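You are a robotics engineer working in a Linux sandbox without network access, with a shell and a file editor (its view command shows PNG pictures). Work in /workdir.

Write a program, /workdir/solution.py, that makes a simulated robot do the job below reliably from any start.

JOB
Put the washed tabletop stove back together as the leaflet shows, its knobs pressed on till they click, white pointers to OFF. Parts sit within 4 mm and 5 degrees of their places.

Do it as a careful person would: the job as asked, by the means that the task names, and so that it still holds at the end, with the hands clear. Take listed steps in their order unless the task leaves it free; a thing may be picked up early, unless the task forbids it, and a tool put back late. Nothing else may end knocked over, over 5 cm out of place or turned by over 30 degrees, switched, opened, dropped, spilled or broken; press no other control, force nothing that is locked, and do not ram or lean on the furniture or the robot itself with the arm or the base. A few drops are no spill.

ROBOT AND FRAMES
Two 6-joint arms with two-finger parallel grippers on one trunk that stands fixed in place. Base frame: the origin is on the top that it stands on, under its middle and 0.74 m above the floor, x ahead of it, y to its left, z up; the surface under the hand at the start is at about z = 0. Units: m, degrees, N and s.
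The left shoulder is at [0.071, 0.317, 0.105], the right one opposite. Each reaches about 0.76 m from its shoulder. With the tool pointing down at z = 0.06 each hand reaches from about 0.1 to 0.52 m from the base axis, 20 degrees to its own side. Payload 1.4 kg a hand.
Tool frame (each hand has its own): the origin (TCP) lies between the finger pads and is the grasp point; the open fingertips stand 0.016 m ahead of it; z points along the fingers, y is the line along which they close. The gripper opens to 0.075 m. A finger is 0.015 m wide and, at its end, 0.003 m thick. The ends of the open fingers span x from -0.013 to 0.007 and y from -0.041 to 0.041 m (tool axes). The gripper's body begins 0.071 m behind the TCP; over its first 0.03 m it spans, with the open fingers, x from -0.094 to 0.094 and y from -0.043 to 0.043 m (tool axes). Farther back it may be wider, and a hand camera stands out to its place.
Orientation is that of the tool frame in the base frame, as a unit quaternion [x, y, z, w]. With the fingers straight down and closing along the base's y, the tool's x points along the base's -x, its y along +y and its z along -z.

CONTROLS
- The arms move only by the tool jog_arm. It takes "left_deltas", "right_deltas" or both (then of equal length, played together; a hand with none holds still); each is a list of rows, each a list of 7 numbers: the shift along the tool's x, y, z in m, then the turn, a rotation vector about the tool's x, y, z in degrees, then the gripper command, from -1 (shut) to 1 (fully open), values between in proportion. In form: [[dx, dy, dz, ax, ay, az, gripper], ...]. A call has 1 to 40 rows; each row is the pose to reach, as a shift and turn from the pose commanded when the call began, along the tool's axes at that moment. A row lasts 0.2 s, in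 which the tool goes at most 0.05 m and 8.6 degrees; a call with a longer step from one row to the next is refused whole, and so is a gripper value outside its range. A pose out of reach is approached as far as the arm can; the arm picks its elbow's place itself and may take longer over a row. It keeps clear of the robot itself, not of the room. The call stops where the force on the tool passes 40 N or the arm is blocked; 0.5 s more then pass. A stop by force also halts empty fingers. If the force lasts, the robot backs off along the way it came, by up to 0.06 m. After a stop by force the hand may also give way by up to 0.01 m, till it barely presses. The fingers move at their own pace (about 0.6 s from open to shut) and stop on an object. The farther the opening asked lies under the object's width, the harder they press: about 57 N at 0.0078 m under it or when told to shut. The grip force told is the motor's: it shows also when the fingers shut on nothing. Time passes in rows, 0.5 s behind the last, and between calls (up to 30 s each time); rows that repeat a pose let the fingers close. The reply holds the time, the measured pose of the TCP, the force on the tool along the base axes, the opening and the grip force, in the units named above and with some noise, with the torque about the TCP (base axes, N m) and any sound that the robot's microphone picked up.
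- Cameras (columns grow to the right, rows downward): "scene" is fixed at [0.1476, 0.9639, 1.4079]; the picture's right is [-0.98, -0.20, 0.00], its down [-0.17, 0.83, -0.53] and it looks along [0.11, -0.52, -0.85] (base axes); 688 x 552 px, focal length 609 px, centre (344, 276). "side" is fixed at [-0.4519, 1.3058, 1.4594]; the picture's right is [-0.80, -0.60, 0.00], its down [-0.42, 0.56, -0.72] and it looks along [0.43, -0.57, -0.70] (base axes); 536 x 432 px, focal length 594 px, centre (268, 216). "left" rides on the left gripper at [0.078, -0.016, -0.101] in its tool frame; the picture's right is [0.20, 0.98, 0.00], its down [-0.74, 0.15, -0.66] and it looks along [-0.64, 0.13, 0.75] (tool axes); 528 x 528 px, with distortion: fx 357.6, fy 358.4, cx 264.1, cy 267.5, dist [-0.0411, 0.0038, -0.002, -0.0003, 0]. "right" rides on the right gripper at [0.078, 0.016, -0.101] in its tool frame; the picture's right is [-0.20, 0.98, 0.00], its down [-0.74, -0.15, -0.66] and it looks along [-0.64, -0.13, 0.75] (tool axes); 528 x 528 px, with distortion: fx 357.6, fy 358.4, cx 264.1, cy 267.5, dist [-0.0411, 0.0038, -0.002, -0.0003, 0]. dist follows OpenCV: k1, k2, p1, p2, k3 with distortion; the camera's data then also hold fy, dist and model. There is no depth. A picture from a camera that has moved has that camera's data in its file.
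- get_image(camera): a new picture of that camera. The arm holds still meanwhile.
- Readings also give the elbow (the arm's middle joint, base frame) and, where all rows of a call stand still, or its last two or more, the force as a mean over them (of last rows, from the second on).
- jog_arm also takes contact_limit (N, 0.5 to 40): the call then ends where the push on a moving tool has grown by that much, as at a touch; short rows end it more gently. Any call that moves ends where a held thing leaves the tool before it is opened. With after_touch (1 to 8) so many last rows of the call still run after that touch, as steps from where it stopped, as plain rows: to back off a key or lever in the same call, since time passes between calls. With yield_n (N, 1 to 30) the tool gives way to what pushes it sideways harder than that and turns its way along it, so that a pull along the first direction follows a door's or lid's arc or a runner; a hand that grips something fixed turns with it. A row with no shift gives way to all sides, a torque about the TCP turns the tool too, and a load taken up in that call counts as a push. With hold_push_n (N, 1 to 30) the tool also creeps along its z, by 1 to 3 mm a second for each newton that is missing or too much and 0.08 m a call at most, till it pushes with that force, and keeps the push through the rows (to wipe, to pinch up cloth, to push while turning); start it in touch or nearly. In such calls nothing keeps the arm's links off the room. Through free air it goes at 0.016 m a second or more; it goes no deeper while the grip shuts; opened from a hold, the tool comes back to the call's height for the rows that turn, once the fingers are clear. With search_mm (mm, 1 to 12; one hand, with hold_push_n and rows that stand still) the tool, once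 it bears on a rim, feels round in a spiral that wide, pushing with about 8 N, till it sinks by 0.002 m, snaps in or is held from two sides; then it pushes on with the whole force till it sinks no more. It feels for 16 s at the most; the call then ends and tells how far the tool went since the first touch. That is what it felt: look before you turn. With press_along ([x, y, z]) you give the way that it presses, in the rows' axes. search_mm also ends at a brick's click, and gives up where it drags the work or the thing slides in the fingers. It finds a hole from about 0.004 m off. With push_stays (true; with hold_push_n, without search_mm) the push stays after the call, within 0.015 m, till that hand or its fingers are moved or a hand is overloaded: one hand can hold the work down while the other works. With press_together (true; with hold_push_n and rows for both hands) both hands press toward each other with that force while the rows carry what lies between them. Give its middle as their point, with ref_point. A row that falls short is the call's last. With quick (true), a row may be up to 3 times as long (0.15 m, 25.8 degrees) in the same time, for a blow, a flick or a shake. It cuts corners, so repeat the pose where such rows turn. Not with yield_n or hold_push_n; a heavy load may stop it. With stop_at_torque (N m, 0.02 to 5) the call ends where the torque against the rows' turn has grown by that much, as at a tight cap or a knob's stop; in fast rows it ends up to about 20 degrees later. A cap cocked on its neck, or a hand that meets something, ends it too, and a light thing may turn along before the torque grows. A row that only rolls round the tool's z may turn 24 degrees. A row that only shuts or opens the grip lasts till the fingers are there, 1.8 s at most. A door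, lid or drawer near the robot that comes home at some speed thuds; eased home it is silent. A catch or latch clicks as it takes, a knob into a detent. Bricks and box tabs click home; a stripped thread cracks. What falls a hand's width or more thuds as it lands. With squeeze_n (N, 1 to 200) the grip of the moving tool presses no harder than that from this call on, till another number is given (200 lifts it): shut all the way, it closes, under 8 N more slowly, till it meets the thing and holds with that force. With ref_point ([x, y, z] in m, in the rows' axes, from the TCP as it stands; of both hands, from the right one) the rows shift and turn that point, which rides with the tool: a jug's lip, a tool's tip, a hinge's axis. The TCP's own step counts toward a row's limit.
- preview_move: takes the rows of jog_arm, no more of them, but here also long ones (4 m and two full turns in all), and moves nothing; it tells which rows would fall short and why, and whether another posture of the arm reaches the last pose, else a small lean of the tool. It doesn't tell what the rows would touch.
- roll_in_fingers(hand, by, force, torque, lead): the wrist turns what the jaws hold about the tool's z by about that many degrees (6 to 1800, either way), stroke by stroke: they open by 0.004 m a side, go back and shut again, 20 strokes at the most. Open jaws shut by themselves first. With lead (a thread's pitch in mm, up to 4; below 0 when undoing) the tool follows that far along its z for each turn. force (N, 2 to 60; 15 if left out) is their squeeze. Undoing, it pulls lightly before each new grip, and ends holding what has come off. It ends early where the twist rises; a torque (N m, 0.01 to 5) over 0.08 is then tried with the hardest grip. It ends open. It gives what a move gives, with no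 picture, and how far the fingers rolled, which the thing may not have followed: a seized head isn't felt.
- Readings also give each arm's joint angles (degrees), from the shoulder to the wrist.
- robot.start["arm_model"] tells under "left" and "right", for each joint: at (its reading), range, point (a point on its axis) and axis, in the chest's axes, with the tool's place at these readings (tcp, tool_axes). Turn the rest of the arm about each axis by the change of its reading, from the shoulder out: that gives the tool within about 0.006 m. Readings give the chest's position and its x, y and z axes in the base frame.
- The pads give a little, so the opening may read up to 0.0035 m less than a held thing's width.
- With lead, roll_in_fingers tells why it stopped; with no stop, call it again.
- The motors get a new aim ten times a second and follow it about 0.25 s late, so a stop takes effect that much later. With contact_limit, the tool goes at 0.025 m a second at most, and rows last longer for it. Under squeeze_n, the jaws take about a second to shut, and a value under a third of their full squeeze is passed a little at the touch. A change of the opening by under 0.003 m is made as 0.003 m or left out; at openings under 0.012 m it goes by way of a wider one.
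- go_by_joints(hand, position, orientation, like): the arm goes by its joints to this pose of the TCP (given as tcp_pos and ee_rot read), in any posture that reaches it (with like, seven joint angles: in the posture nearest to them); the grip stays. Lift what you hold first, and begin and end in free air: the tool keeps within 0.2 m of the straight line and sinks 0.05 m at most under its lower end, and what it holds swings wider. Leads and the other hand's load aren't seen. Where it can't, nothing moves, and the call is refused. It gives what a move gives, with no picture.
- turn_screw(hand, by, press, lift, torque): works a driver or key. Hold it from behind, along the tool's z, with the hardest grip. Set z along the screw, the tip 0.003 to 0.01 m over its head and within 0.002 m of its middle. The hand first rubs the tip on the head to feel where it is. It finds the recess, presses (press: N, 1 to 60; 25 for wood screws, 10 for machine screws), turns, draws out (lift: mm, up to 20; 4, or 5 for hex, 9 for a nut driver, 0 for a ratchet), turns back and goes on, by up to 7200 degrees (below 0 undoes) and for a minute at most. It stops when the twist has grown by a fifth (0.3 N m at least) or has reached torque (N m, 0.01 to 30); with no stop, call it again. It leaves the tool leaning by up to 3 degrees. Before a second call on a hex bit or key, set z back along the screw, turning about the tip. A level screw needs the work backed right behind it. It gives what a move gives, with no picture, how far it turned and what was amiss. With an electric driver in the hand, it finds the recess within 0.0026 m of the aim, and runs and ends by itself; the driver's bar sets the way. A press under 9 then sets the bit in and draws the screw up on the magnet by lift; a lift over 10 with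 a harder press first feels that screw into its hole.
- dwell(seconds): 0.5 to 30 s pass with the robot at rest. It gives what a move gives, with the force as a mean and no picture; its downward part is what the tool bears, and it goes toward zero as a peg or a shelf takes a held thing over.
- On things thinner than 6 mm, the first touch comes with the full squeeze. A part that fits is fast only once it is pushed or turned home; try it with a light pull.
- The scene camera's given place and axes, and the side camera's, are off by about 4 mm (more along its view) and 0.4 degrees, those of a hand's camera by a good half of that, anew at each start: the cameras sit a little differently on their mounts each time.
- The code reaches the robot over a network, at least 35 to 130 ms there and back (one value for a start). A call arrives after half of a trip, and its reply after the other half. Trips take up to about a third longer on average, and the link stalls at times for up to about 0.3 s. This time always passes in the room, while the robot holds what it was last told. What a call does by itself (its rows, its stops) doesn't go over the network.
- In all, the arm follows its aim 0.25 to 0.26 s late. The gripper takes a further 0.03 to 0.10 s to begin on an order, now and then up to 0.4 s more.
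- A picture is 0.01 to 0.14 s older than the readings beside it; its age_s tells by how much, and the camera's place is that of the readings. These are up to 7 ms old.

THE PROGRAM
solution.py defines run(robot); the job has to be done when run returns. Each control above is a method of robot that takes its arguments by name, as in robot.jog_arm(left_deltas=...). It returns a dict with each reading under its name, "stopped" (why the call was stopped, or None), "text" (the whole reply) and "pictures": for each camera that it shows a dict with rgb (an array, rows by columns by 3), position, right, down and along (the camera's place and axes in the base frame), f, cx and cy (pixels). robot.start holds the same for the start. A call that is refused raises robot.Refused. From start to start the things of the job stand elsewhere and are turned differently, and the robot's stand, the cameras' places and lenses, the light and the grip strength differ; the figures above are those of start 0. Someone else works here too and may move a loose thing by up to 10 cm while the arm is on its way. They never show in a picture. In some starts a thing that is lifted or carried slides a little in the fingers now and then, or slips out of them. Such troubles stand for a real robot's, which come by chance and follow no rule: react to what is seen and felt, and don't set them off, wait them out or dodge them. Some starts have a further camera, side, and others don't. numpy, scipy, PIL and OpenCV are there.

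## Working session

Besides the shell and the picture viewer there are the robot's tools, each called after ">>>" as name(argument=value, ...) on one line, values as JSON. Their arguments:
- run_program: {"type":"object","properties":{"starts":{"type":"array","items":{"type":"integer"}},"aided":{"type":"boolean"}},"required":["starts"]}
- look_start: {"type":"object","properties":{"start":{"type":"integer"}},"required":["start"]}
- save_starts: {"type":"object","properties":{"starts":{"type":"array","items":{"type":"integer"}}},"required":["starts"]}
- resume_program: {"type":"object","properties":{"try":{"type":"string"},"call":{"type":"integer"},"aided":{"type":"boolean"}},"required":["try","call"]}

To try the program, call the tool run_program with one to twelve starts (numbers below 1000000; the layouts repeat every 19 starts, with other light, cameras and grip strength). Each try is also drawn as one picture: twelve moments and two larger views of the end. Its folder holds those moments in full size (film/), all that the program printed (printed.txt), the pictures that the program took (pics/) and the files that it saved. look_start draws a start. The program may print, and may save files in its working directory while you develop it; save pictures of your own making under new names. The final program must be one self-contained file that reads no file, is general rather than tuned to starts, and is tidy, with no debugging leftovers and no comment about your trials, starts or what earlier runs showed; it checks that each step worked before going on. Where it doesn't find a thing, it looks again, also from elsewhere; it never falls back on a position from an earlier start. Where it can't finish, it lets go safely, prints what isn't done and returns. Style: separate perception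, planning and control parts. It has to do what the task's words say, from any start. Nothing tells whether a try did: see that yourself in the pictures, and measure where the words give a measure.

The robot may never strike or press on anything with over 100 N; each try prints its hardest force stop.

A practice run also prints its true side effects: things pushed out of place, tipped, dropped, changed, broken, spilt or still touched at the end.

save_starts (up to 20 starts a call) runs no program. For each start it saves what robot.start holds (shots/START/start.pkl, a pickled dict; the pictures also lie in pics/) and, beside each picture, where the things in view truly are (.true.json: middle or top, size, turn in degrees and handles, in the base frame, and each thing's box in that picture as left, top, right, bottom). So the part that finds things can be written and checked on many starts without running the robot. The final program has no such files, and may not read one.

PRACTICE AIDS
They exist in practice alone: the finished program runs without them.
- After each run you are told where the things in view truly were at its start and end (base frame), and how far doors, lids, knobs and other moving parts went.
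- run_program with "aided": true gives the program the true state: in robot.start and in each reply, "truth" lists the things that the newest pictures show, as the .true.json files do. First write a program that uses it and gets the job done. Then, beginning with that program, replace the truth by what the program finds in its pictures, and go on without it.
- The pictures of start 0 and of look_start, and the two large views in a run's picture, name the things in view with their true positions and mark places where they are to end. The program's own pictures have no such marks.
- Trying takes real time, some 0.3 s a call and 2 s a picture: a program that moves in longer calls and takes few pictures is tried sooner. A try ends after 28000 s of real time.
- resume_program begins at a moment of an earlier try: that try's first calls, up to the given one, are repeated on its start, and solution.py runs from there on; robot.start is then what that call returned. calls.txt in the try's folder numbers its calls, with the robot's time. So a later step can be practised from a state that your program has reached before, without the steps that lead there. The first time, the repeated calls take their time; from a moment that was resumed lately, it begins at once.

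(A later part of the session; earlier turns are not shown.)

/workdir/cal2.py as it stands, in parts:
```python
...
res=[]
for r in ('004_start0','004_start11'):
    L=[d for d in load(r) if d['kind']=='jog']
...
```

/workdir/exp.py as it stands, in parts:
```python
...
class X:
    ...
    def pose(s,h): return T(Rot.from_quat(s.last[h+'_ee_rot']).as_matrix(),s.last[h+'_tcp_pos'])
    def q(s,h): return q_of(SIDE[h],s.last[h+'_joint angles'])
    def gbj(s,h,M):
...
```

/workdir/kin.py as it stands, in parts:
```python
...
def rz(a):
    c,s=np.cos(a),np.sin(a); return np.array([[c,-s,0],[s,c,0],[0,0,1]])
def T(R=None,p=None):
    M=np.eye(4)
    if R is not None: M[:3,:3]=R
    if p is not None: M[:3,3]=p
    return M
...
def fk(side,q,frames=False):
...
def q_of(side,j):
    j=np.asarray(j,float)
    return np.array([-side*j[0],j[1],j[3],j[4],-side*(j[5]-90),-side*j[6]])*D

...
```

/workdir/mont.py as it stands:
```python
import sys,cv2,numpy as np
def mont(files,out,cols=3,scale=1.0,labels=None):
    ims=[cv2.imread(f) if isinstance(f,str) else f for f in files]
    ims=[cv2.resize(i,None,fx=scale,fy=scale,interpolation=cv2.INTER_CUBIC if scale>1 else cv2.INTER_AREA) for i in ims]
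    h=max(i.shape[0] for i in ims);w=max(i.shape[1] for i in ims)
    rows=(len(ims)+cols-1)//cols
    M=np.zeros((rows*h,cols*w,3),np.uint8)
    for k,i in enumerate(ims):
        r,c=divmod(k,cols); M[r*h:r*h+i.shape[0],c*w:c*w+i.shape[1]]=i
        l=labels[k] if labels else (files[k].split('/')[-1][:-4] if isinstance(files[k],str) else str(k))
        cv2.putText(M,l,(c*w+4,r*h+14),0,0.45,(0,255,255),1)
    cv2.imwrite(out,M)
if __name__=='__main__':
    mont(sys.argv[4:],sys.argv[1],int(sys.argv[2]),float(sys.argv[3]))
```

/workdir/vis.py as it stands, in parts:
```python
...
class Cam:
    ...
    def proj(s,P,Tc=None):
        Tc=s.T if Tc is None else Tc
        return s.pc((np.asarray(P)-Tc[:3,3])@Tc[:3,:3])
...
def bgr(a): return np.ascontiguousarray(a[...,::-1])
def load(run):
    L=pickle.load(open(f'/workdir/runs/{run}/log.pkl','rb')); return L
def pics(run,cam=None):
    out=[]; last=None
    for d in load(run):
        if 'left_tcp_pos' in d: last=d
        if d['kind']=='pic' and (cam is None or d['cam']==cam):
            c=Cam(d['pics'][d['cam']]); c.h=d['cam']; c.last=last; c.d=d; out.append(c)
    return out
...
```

View /workdir/v/a.png

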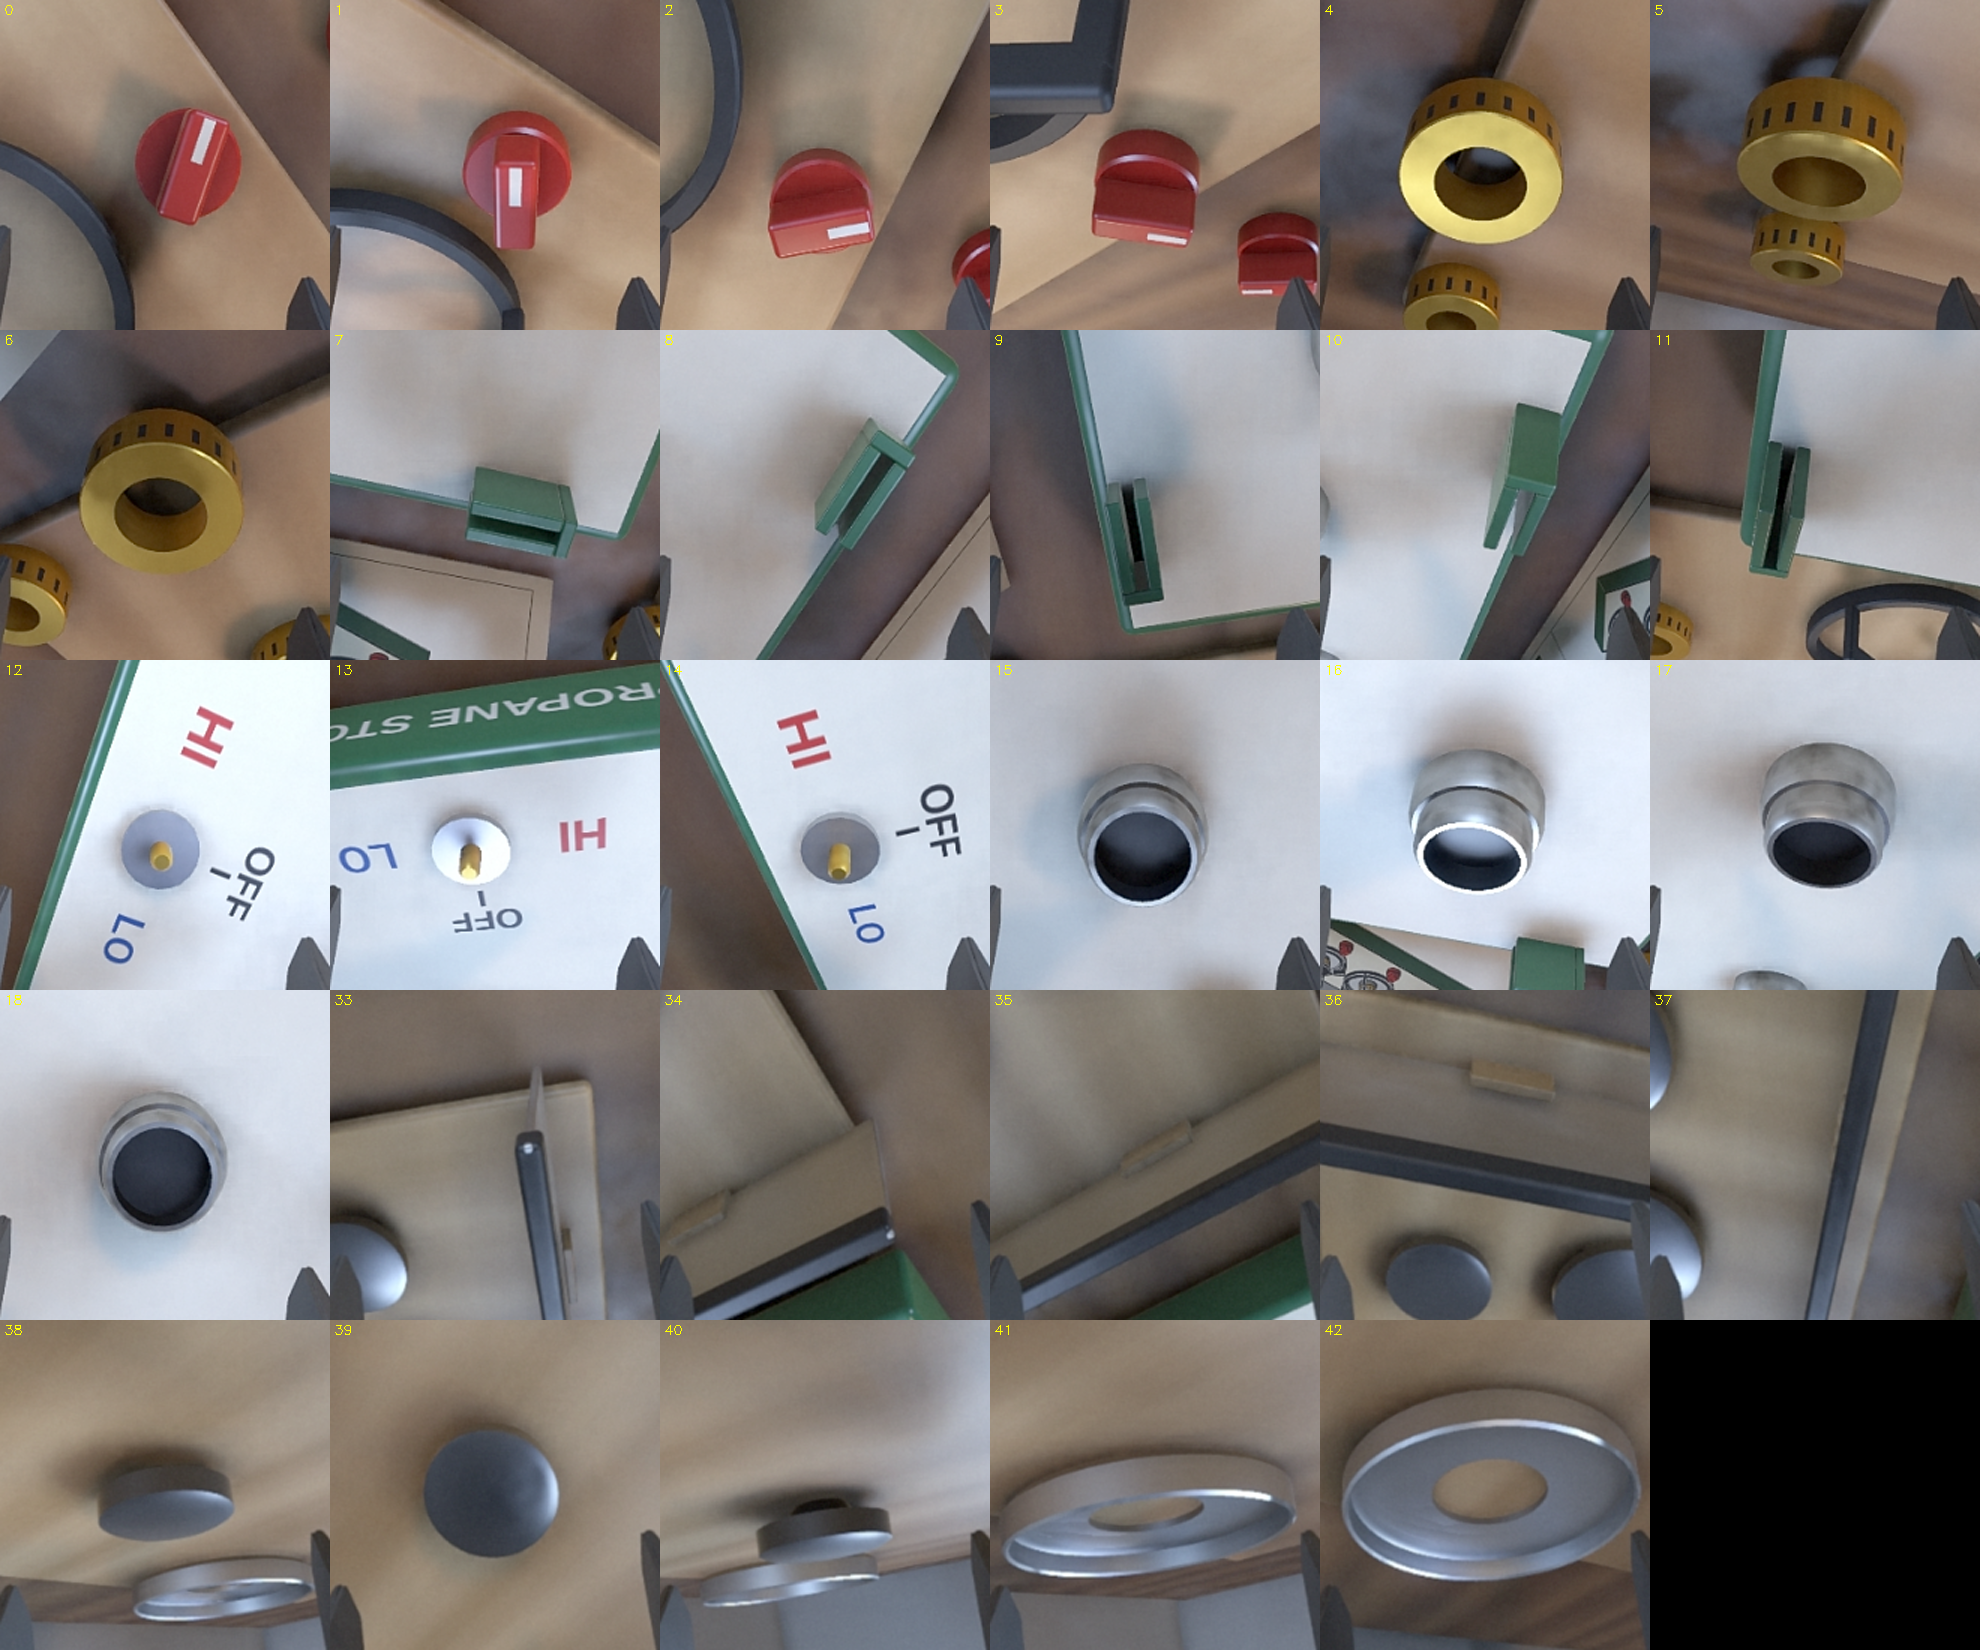

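View /workdir/v/b.png

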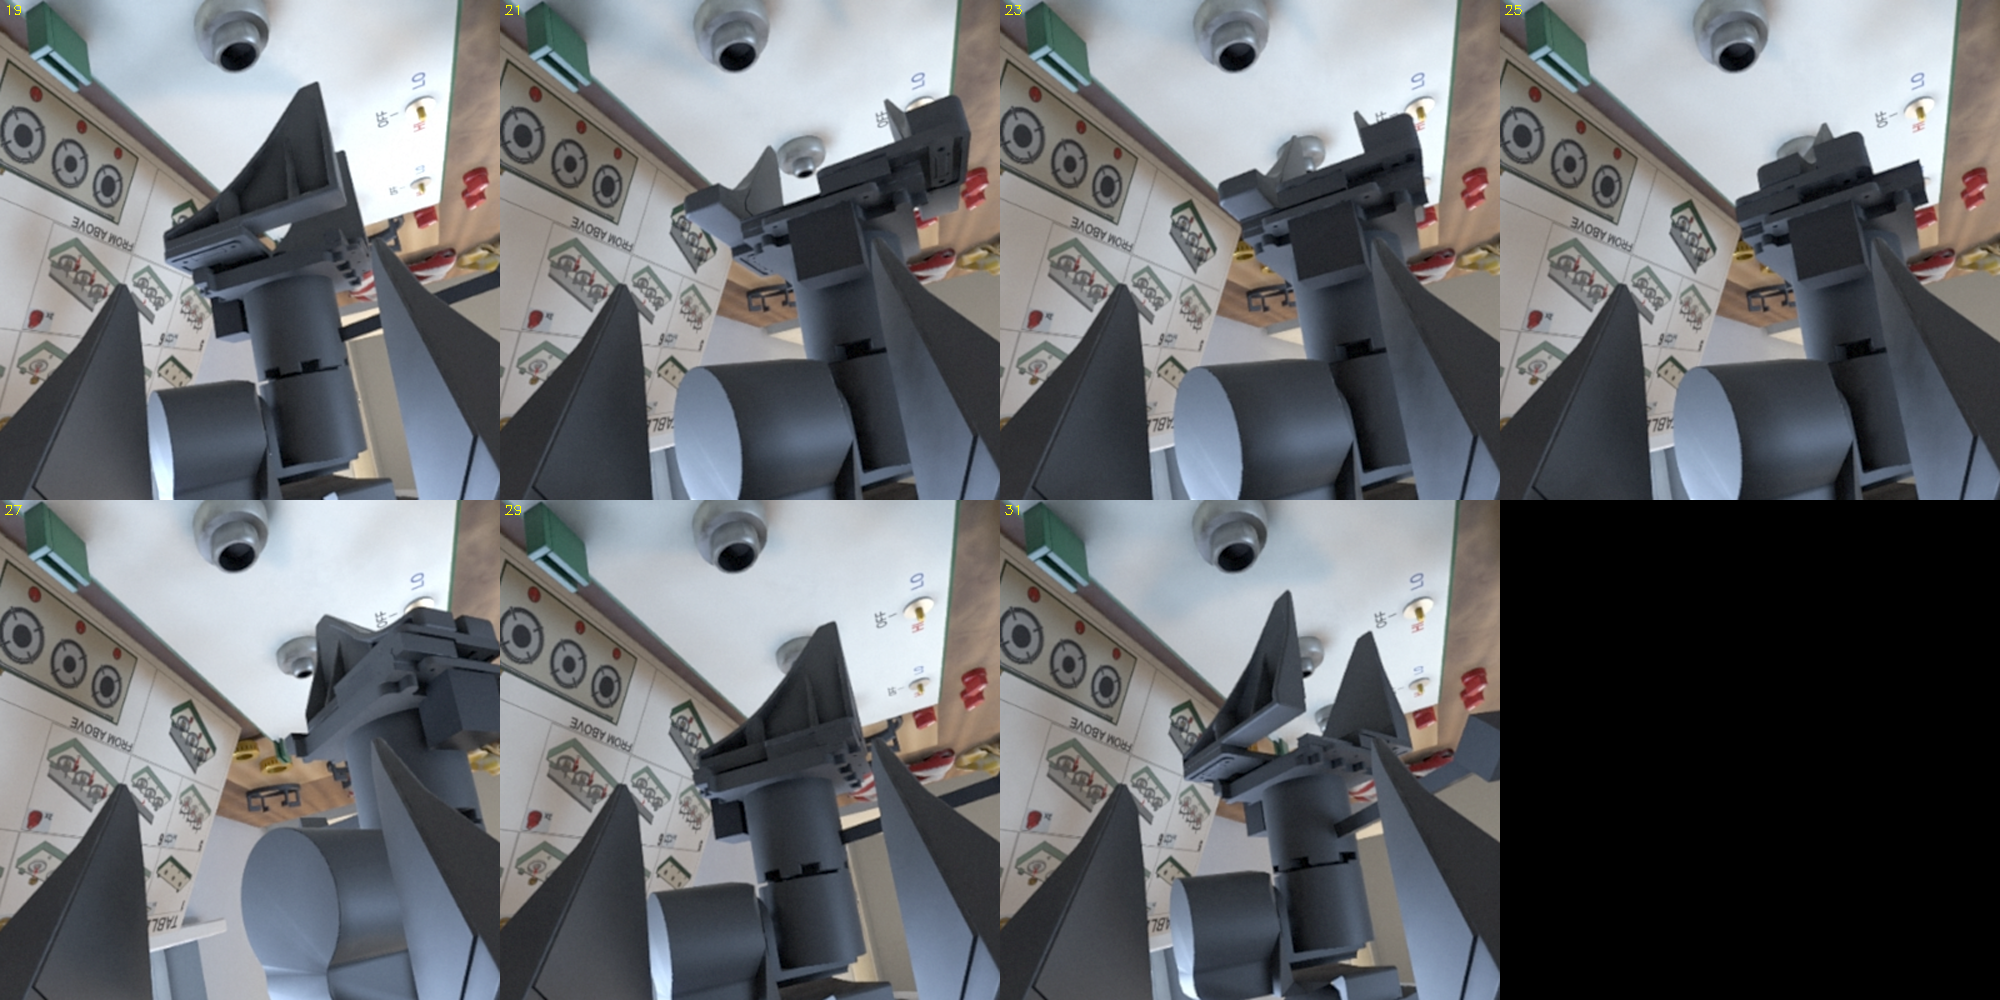

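```bash
cd /workdir; cat >> vis.py <<'E'
def se3(v): return T(Rot.from_rotvec(v[3:]).as_matrix(),v[:3])
def grav(s,q):
    M,P,A=fk(s,q,True)
    com=[(1.3,(P[1]+P[2])/2,1),(1.0,(P[2]+P[3])/2,2),(0.4,P[4],3),(0.7,P[4]+M[:3,:3]@[0.01,0,0.06],5)]
    return np.array([sum(A[j]@np.cross(c-P[j],[0,0,-9.81*m]) for m,c,l in com if l>=j) for j in range(6)])
def calibrated(run,ref='004_start0'):
    from exp import SIDE,CAM
    v,groups=pickle.load(open('/workdir/cal4.pkl','rb')); P=[c for c in pics(run) if c.h in SIDE]
    for c in P:
        c.tool={}
        for h,s in SIDE.items():
            p=v[24+18*groups.index((ref,h)):][:18]; q=q_of(s,c.last[h+'_joint angles']); dq=p[:6]+v[6:12]*grav(s,q)
            c.tool[h]=fk(s,q+dq)
            if h==c.h: c.T=fk(s,q+dq)@np.linalg.inv(fk(s,q))@c.T@se3(p[6:12]); c.mount=np.linalg.inv(c.tool[h])@c.T
    return P
def plane(c,o,a,b,ra,rb,res,Tc=None,gam=0.7,step=0.005):
    A,B=np.meshgrid(np.arange(*ra,res),np.arange(*rb,res))
    uv=c.proj(np.array(o)+A[...,None]*np.array(a)+B[...,None]*np.array(b),Tc).astype('f4')
    im=bgr(((cv2.remap(c.rgb,uv[...,0],uv[...,1],cv2.INTER_CUBIC)/255.)**gam*255).astype('u1'))
    for k in np.arange(np.ceil(ra[0]/step),ra[1]/step):
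        u=int(round((k*step-ra[0])/res))
        for l in np.arange(np.ceil(rb[0]/step),rb[1]/step): cv2.circle(im,(u,int(round((l*step-rb[0])/res))),1 if k*l else 2,(0,255,255) if k%2==0 and l%2==0 else (0,140,0),-1)
        if k%2==0: cv2.putText(im,f'{k*step*1000:.0f}',(u-10,im.shape[0]-4),0,0.4,(0,255,255),1)
    for l in np.arange(np.ceil(rb[0]/step),rb[1]/step):
        if l%2==0: cv2.putText(im,f'{l*step*1000:.0f}',(2,int(round((l*step-rb[0])/res))+4),0,0.4,(0,255,255),1)
    return im
E
python3 - <<'E'
from vis import *
np.set_printoptions(precision=4,suppress=True)
P=calibrated('007_start0')
for i in (20,24,26,21): print(P[i].mount[:3,3],P[i].last['left_gripper_width'])
r=0.0002; Z=(-0.09,0.03)
ims=[plane(P[20],[0,-0.0375,0],[1,0,0],[0,0,1],(-0.11,0.02),Z,r,P[20].mount),
plane(P[20],[0,0.0375,0],[1,0,0],[0,0,1],(-0.11,0.02),Z,r,P[20].mount),
plane(P[21],[0,-0.0375,0],[1,0,0],[0,0,1],(-0.11,0.02),Z,r,P[21].mount),
plane(P[26],[0.004,0,0],[0,1,0],[0,0,1],(-0.065,0.065),Z,r,P[26].mount),
plane(P[20],[0.004,0,0],[0,1,0],[0,0,1],(-0.065,0.065),Z,r,P[20].mount),
plane(P[29],[0,-0.003,0],[1,0,0],[0,0,1],(-0.11,0.02),Z,r,np.linalg.inv(P[29].tool['left'])@P[29].T)]
mont(ims,'v/a.png',3)
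E
```

```text
[ 0.0804 -0.0153 -0.1009] 0.075
[ 0.0807 -0.0155 -0.1011] 0.0381
[ 0.0805 -0.0154 -0.1009] 0.0
[ 0.0739  0.0166 -0.0986] 0.075
```

View /workdir/v/a.png

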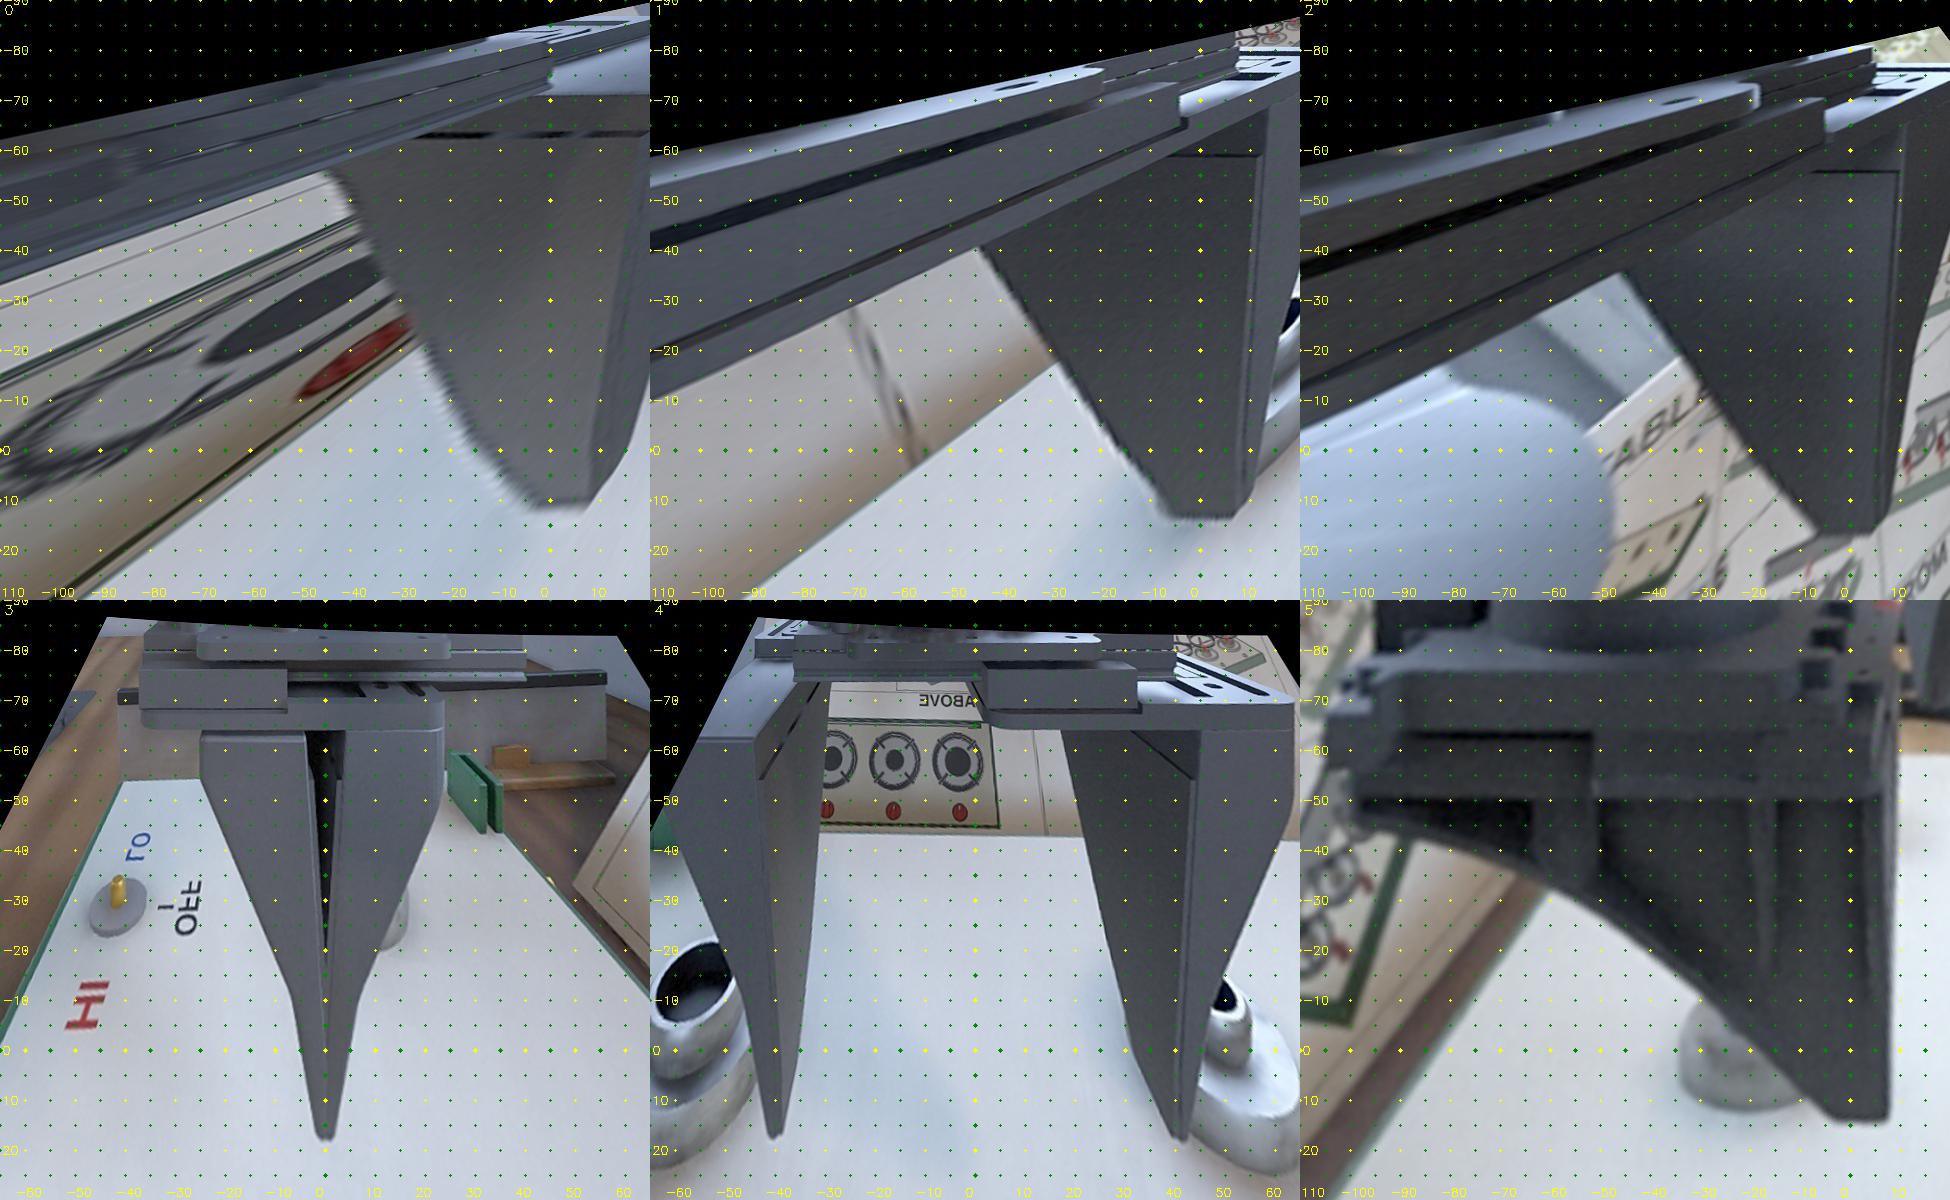

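```bash
mkdir -p /workdir/src; cd /workdir; cat > src/a_base.py <<'E'
"""Reassemble the tabletop stove with two arms.

Sections: geometry, models, perception, planning, control, task.
Lengths are in metres, angles in radians, poses are 4x4 matrices.
"""
import cv2
import numpy as np
from scipy.spatial.transform import Rotation

cv2.setNumThreads(1)

# ======================================================================
# Geometry
# ======================================================================
MM = 0.001
DEG = np.pi / 180
UP = np.array([0.0, 0.0, 1.0])
SIDE = {"left": 1, "right": -1}


def axis_rotation(axis, angle):
    """Rotation matrices about a coordinate axis; angle may be an array."""
    angle = np.asarray(angle, float)
    i, j = (axis + 1) % 3, (axis + 2) % 3
    rot = np.zeros(angle.shape + (3, 3))
    rot[..., axis, axis] = 1
    rot[..., i, i] = rot[..., j, j] = np.cos(angle)
    rot[..., j, i] = np.sin(angle)
    rot[..., i, j] = -rot[..., j, i]
    return rot


def rot_x(angle):
    return axis_rotation(0, angle)


def rot_y(angle):
    return axis_rotation(1, angle)


def rot_z(angle):
    return axis_rotation(2, angle)


def pose(rot=np.eye(3), pos=(0, 0, 0)):
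    rot, pos = np.asarray(rot, float), np.asarray(pos, float)
    out = np.zeros(np.broadcast_shapes(rot.shape[:-2], pos.shape[:-1]) + (4, 4))
    out[..., :3, :3], out[..., :3, 3], out[..., 3, 3] = rot, pos, 1
    return out


def shift(x=0.0, y=0.0, z=0.0):
    return pose(pos=(x, y, z))


def inv(frame):
    rot = np.swapaxes(frame[..., :3, :3], -1, -2)
    return pose(rot, -(rot @ frame[..., :3, 3:])[..., 0])


def apply(frame, points):
    """Points (n, 3) taken through one pose or through a stack of poses."""
    return np.asarray(points) @ np.swapaxes(frame[..., :3, :3], -1, -2) + (
        frame[:3, 3] if frame.ndim == 2 else frame[..., None, :3, 3])


def from_vector(vector):
    """Pose from a shift and a rotation vector."""
    vector = np.array(vector, float)
    return pose(Rotation.from_rotvec(vector[..., 3:]).as_matrix(), vector[..., :3])


def to_vector(frame):
    turn = Rotation.from_matrix(frame[..., :3, :3]).as_rotvec()
    return np.concatenate([frame[..., :3, 3], turn], -1)


def norm(vectors):
    return np.linalg.norm(vectors, axis=-1)


def unit(vectors):
    return vectors / np.maximum(norm(vectors)[..., None], 1e-12)


def wrap(angle, period=2 * np.pi):
    return (angle + period / 2) % period - period / 2


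def yaw_of(frame):
    return np.arctan2(frame[1, 0] - frame[0, 1], frame[0, 0] + frame[1, 1])


def tilt_of(frame):
    return np.arccos(np.clip(frame[2, 2], -1, 1))


def tool_rotation(yaw, lean):
    """Fingers down, leaning forward by lean towards the compass direction yaw."""
    return rot_z(yaw) @ rot_y(-np.asarray(lean)) @ np.diag([-1.0, 1.0, -1.0])


class Shape:
    """A union of upright tubes (r_in, r_out, z0, z1) and boxes (yaw, x0, x1, y0, y1, z0, z1)."""

    def __init__(self, tubes=(), boxes=()):
        self.tubes = np.array(tubes, float).reshape(-1, 4) * MM
        boxes = np.array(boxes, float).reshape(-1, 7)
        self.turns = rot_z(boxes[:, 0] * DEG)
        self.low, self.high = boxes[:, 1::2] * MM, boxes[:, 2::2] * MM
        reach = [np.hypot(r, max(abs(a), abs(b))) for _, r, a, b in self.tubes]
        self.reach = max(reach + list(norm(np.maximum(abs(self.low), abs(self.high)))))

    def distance(self, points):
        """Signed distance of the points from the surface."""
        best = np.full(points.shape[:-1], np.inf)
        radial = np.hypot(points[..., 0], points[..., 1])
        for r_in, r_out, z0, z1 in self.tubes:
            a = np.maximum(radial - r_out, r_in - radial) if r_in else radial - r_out
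            b = np.maximum(points[..., 2] - z1, z0 - points[..., 2])
            outer = np.hypot(np.maximum(a, 0), np.maximum(b, 0))
            best = np.minimum(best, outer + np.minimum(np.maximum(a, b), 0))
        for turn, low, high in zip(self.turns, self.low, self.high):
            gap = abs(points @ turn - (low + high) / 2) - (high - low) / 2
            best = np.minimum(best, norm(np.maximum(gap, 0)) + np.minimum(gap.max(-1), 0))
        return best

    def hit(self, eye, rays):
        """For rays eye + t * ray, the first t inside the shape (inf where they miss)."""
        rays = np.where(abs(rays) < 1e-9, 1e-9, rays)
        best = np.full(len(rays), np.inf)
        a = rays[:, 0] ** 2 + rays[:, 1] ** 2
        mid = -(rays[:, :2] @ eye[:2]) / a
        near = mid ** 2 - eye[:2] @ eye[:2] / a
        for r_in, r_out, z0, z1 in self.tubes:
            t0, t1 = (z0 - eye[2]) / rays[:, 2], (z1 - eye[2]) / rays[:, 2]
            outer = np.sqrt(np.maximum(near + r_out ** 2 / a, 0))
            inner = np.sqrt(np.maximum(near + r_in ** 2 / a, 0))
            enter = np.maximum(np.minimum(t0, t1), mid - outer)
            enter = np.where(abs(enter - mid) < inner, mid + inner, enter)
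            leave = np.minimum(np.maximum(t0, t1), mid + outer)
            best = np.where((enter < leave) & (leave > 0), np.minimum(best, enter), best)
        for turn, low, high in zip(self.turns, self.low, self.high):
            origin, along = eye @ turn, rays @ turn + 1e-12
            t0, t1 = (low - origin) / along, (high - origin) / along
            enter, leave = np.minimum(t0, t1).max(1), np.maximum(t0, t1).min(1)
            best = np.where((enter < leave) & (leave > 0), np.minimum(best, enter), best)
        return best

    def edges(self, eye, step, like=None):
        """Points and tangents on all edges, and on the tubes' outlines as seen from eye."""
        like = like or self
        points, tangents = [], []

        def add_line(a, b, length):
            count = max(1, int(length / step))
            points.append(a + np.outer((np.arange(count) + 0.5) / count, b - a))
            tangents.append(np.tile(unit(b - a), (count, 1)))

        for (r_in, r_out, z0, z1), size in zip(self.tubes, like.tubes):
            for radius, nominal in ((r_in, size[0]), (r_out, size[1])):
                if nominal > 0:
                    angle = np.linspace(0, 2 * np.pi, int(2 * np.pi * nominal / step), False)
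                    c, s = np.cos(angle), np.sin(angle)
                    for z in (z0, z1) if size[3] - size[2] > 2.5 * MM else (z1,):
                        points.append(np.stack([radius * c, radius * s, 0 * c + z], 1))
                        tangents.append(np.stack([-s, c, 0 * c], 1))
            spread = np.arccos(min(1.0, r_out / max(norm(eye[:2]), 1e-6)))
            for angle in np.arctan2(eye[1], eye[0]) + np.array([-spread, spread]):
                foot = np.array([r_out * np.cos(angle), r_out * np.sin(angle), z0])
                add_line(foot, foot + UP * (z1 - z0), size[3] - size[2])
        for turn, low, high, size in zip(self.turns, self.low, self.high, like.high - like.low):
            for axis in np.nonzero(size > step)[0]:
                for corner in range(4):
                    a = low.copy()
                    for bit in (0, 1):
                        if corner >> bit & 1:
                            a[(axis + 1 + bit) % 3] = high[(axis + 1 + bit) % 3]
                    b = a.copy()
                    b[axis] = high[axis]
                    add_line(turn @ a, turn @ b, size[axis])
        return np.vstack(points), np.vstack(tangents)
E
cat > meas.py <<'E'
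from vis import *
sys_src=open('/workdir/src/a_base.py').read(); B={}; exec(sys_src,B)
Shape=B['Shape']; unit=B['unit']; norm=B['norm']; apply=B['apply']; inv=B['inv']
np.set_printoptions(precision=2,suppress=True,linewidth=180)
def vis_samples(c,sh,M,step=0.0015):
    E=inv(M)@c.T; eye=E[:3,3]; P,Tn=sh.edges(eye,step); ray=P-eye; d=norm(ray)
    side=unit(np.cross(ray,Tn))*0.0004
    ta,tb=sh.hit(eye,ray+side),sh.hit(eye,ray-side)
    vis=(np.maximum(ta,tb)>1-0.0012/d)&(sh.hit(eye,ray)>1-0.0015/d)
    return P,Tn,vis
def overlay(c,items,ctr,half=70,z=5,gam=0.7):
    u=c.proj(np.array(ctr)); x0,y0=(np.round(u)-half).astype(int)
    A=np.array([[z,0,-(x0-0.5)*z-0.5],[0,z,-(y0-0.5)*z-0.5]],float)
    im=cv2.warpAffine(bgr(((c.rgb/255.)**gam*255).astype('u1')),A,(2*half*z,)*2,flags=cv2.INTER_CUBIC)
    for sh,M in items:
        P,_,v=vis_samples(c,sh,M)
        for p in c.proj(apply(M,P[v]))@A[:,:2].T+A[:,2]: cv2.circle(im,tuple(np.round(p).astype(int)),1,(0,255,0),-1)
    return im
def find(c,uv,n,R,sig):
    s=np.arange(-R-1,R+1.01,0.5); U=(uv[:,None]+n[:,None]*s[None,:,None]).astype('f4')
    pr=cv2.remap(c.rgb.astype('f4'),U[...,0],U[...,1],cv2.INTER_CUBIC)
    g=pr[:,2:]-pr[:,:-2]; m=g.mean(2); e=np.sqrt(m*m+4*((g-m[...,None])**2).mean(2)); s=s[1:-1]
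    pk=(e[:,1:-1]>=e[:,2:])&(e[:,1:-1]>e[:,:-2]); sc=e[:,1:-1]*pk*np.exp(-s[1:-1]**2/2/sig**2); k=sc.argmax(1)+1; i=np.arange(len(k))
    a,b,d=e[i,k-1],e[i,k],e[i,k+1]
    return s[k]+0.25*(a-d)/(a-2*b+d-1e-6),np.clip((b*pk[i,k-1]-2)/8,0,1)
def fit(views,make,dims,free,M0,dof=(0,1),slack=0.0007,sched=(6,4,3,2,1.5,1,1,1),extra=None):
    dims=dict(dims); n=len(free)+len(dof); x=np.zeros(n+3*len(views)); T0=[c.T.copy() for c in views]
    def state(x):
        d=dict(dims)
        for k,v in zip(free,x): d[k]+=v*1000
        v=np.zeros(6); v[list(dof)]=x[len(free):n]
        return d,M0@se3(v),[T(None,x[n+3*i:n+3*i+3])@t for i,t in enumerate(T0)]
    for sig in sched:
        d,M,Ts=state(x); sh=make(**d); obs=[]
        for c,t in zip(views,Ts):
            c.T=t; P,Tn,v=vis_samples(c,sh,M); uv=c.proj(apply(M,P)); tt=unit(c.proj(apply(M,P+Tn*1e-4))-uv); nn=np.c_[tt[:,1],-tt[:,0]]
            v&=(uv>4).all(1)&(uv<524).all(1); off,w=find(c,uv[v],nn[v],2*sig+1,sig)
            obs.append(((inv(M)@t)[:3,3],v,uv[v]+nn[v]*off[:,None],nn[v],w))
        def f(x):
            d,M,Ts=state(x); s2=make(**d)
            return np.concatenate([((c.proj(apply(M,s2.edges(e,0.0015,sh)[0][v]),t)-u)*nn).sum(1) for c,t,(e,v,u,nn,w) in zip(views,Ts,obs)])
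        w0=np.concatenate([o[4] for o in obs]); r=f(x); J=np.array([(f(x+e*1e-6)-r)/1e-6 for e in np.eye(len(x))]).T
        pri=np.r_[[1/0.003**2]*len(free),[1/0.02**2 if k<3 else 10 for k in dof],[1/slack**2]*(3*len(views))]; dx=np.zeros(len(x))
        for _ in range(4):
            w=w0/(1+((r+J@dx)/(0.5*sig))**2)/(sig*sig*4); dx=-np.linalg.solve(J.T@(J*w[:,None])+np.diag(pri),J.T@(w*r)+pri*x)
        x+=dx
    d,M,Ts=state(x)
    for c,t in zip(views,Ts): c.T=t
    print({k:round(float(v),2) for k,v in d.items()},M[:3,3]*1000,round(B['yaw_of'](M)/D,1),'slack',x[n:]*1000,'med',np.median(abs(r[w0>0.5])).round(2))
    return d,M
E
cat > m1.py <<'E'
from meas import *
P=calibrated('007_start0'); Q=calibrated('005_start0'); ims=[]
ring=lambda ri,ro,z0,h:Shape([(ri,ro,z0,h)])
V=P[4:7]; d,M=fit(V,ring,dict(ri=14,ro=24,z0=0,h=17),['ri','ro','z0','h'],T(None,[0.488,0.378,0.01])); ims+=[overlay(c,[(ring(**d),M)],M[:3,3]+[0,0,.008],65,3) for c in V[:2]]
knob=lambda r,hs,l,w,h,z0:Shape([(0,r,z0,hs)],[(0,-l,l,-w,w,hs,h)])
V=P[0:4]; d,M=fit(V,knob,dict(r=16,hs=9,l=15,w=5,h=26,z0=0),['r','hs','l','w','h','z0'],T(rz(214*D),[0.22,0.461,0.01]),(0,1,5)); ims+=[overlay(c,[(knob(**d),M)],M[:3,3]+[0,0,.012],65,3) for c in V[:3]]
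cover=lambda r,z0,z1,rs:Shape([(0,r,z0,z1),(0,rs,0,z0)])
V=P[38:41]; d,M=fit(V,cover,dict(r=20.5,z0=6,z1=13,rs=8),['r','z0','z1','rs'],T(None,[0.316,-0.391,0.01])); ims+=[overlay(c,[(cover(**d),M)],M[:3,3]+[0,0,.008],65,3) for c in V]
bowl=lambda rh,ri,ro,zf,h,z0:Shape([(rh,ri,0,zf),(ri,ro,z0,h)])
V=P[41:43]+Q[4:6]; d,M=fit(V,bowl,dict(rh=22,ri=50,ro=52,zf=2,h=14,z0=0),['rh','ri','ro','zf','h','z0'],T(None,[0.439,-0.482,0.01])); ims+=[overlay(c,[(bowl(**d),M)],M[:3,3]+[0,0,.008],130,3) for c in (V[1],V[2])]
sup=lambda ri,ro,hr,pi,po,w,ai,za,h,z0:Shape([(ri,ro,z0,hr)],[(a,*b) for a in (45,135,225,315) for b in ((pi,po,-w,w,hr,za),(ai,po,-w,w,za,h))])
V=Q[1:4]; d,M=fit(V,sup,dict(ri=53.5,ro=60.5,hr=9,pi=53.5,po=60.5,w=3,ai=28,za=37,h=45,z0=0),['ri','ro','hr','pi','po','w','ai','za','h','z0'],T(rz(1*D),[0.346,0.45,0.01]),(0,1,5)); ims+=[overlay(c,[(sup(**d),M)],M[:3,3]+[0,0,.018],130,3) for c in V[1:3]]
mont(ims[:8],'v/a.png',4); mont(ims[8:],'v/b.png',2)
cv2.imwrite('v/a.png',np.vstack([cv2.imread('v/a.png'),cv2.imread('v/b.png')]))
E
export OMP_NUM_THREADS=1; time python3 m1.py
```

```text
{'ri': 13.61, 'ro': 25.3, 'z0': 4.66, 'h': 19.22} [484.23 376.68  10.  ] 0.0 slack [ 0.46  0.81  0.43 -0.25 -0.48 -0.54 -0.2  -0.33 -0.26] med 0.6
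{'r': 16.17, 'hs': 8.7, 'l': 14.84, 'w': 3.13, 'h': 26.5, 'z0': 0.36} [220.31 463.22  10.  ] -151.9 slack [-0.04 -0.04  0.01 -0.05 -0.01 -0.07  0.05  0.02  0.01  0.03  0.02  0.02] med 0.65
{'r': 21.88, 'z0': 5.01, 'z1': 11.94, 'rs': 7.59} [ 317.84 -394.78   10.  ] 0.0 slack [-0.01 -0.04  0.05 -0.02  0.02 -0.01  0.03  0.02  0.05] med 1.03
{'rh': 22.3, 'ri': 49.84, 'ro': 51.83, 'zf': 2.66, 'h': 13.82, 'z0': 0.49} [ 437.47 -482.95   10.  ] 0.0 slack [-0.03 -0.28  0.36 -0.08  0.07 -0.27 -0.    0.03  0.11  0.12  0.18 -0.1 ] med 0.96
{'ri': 54.82, 'ro': 59.33, 'hr': 6.38, 'pi': 51.43, 'po': 58.79, 'w': 1.75, 'ai': 29.59, 'za': 40.2, 'h': 46.17, 'z0': 2.12} [342.72 448.81  10.  ] 0.4 slack [-0.09  0.01 -0.05 -0.3   0.23  0.24  0.39 -0.24 -0.4 ] med 0.67
real	0m3.969s
user	0m3.580s
sys	0m0.229s
```

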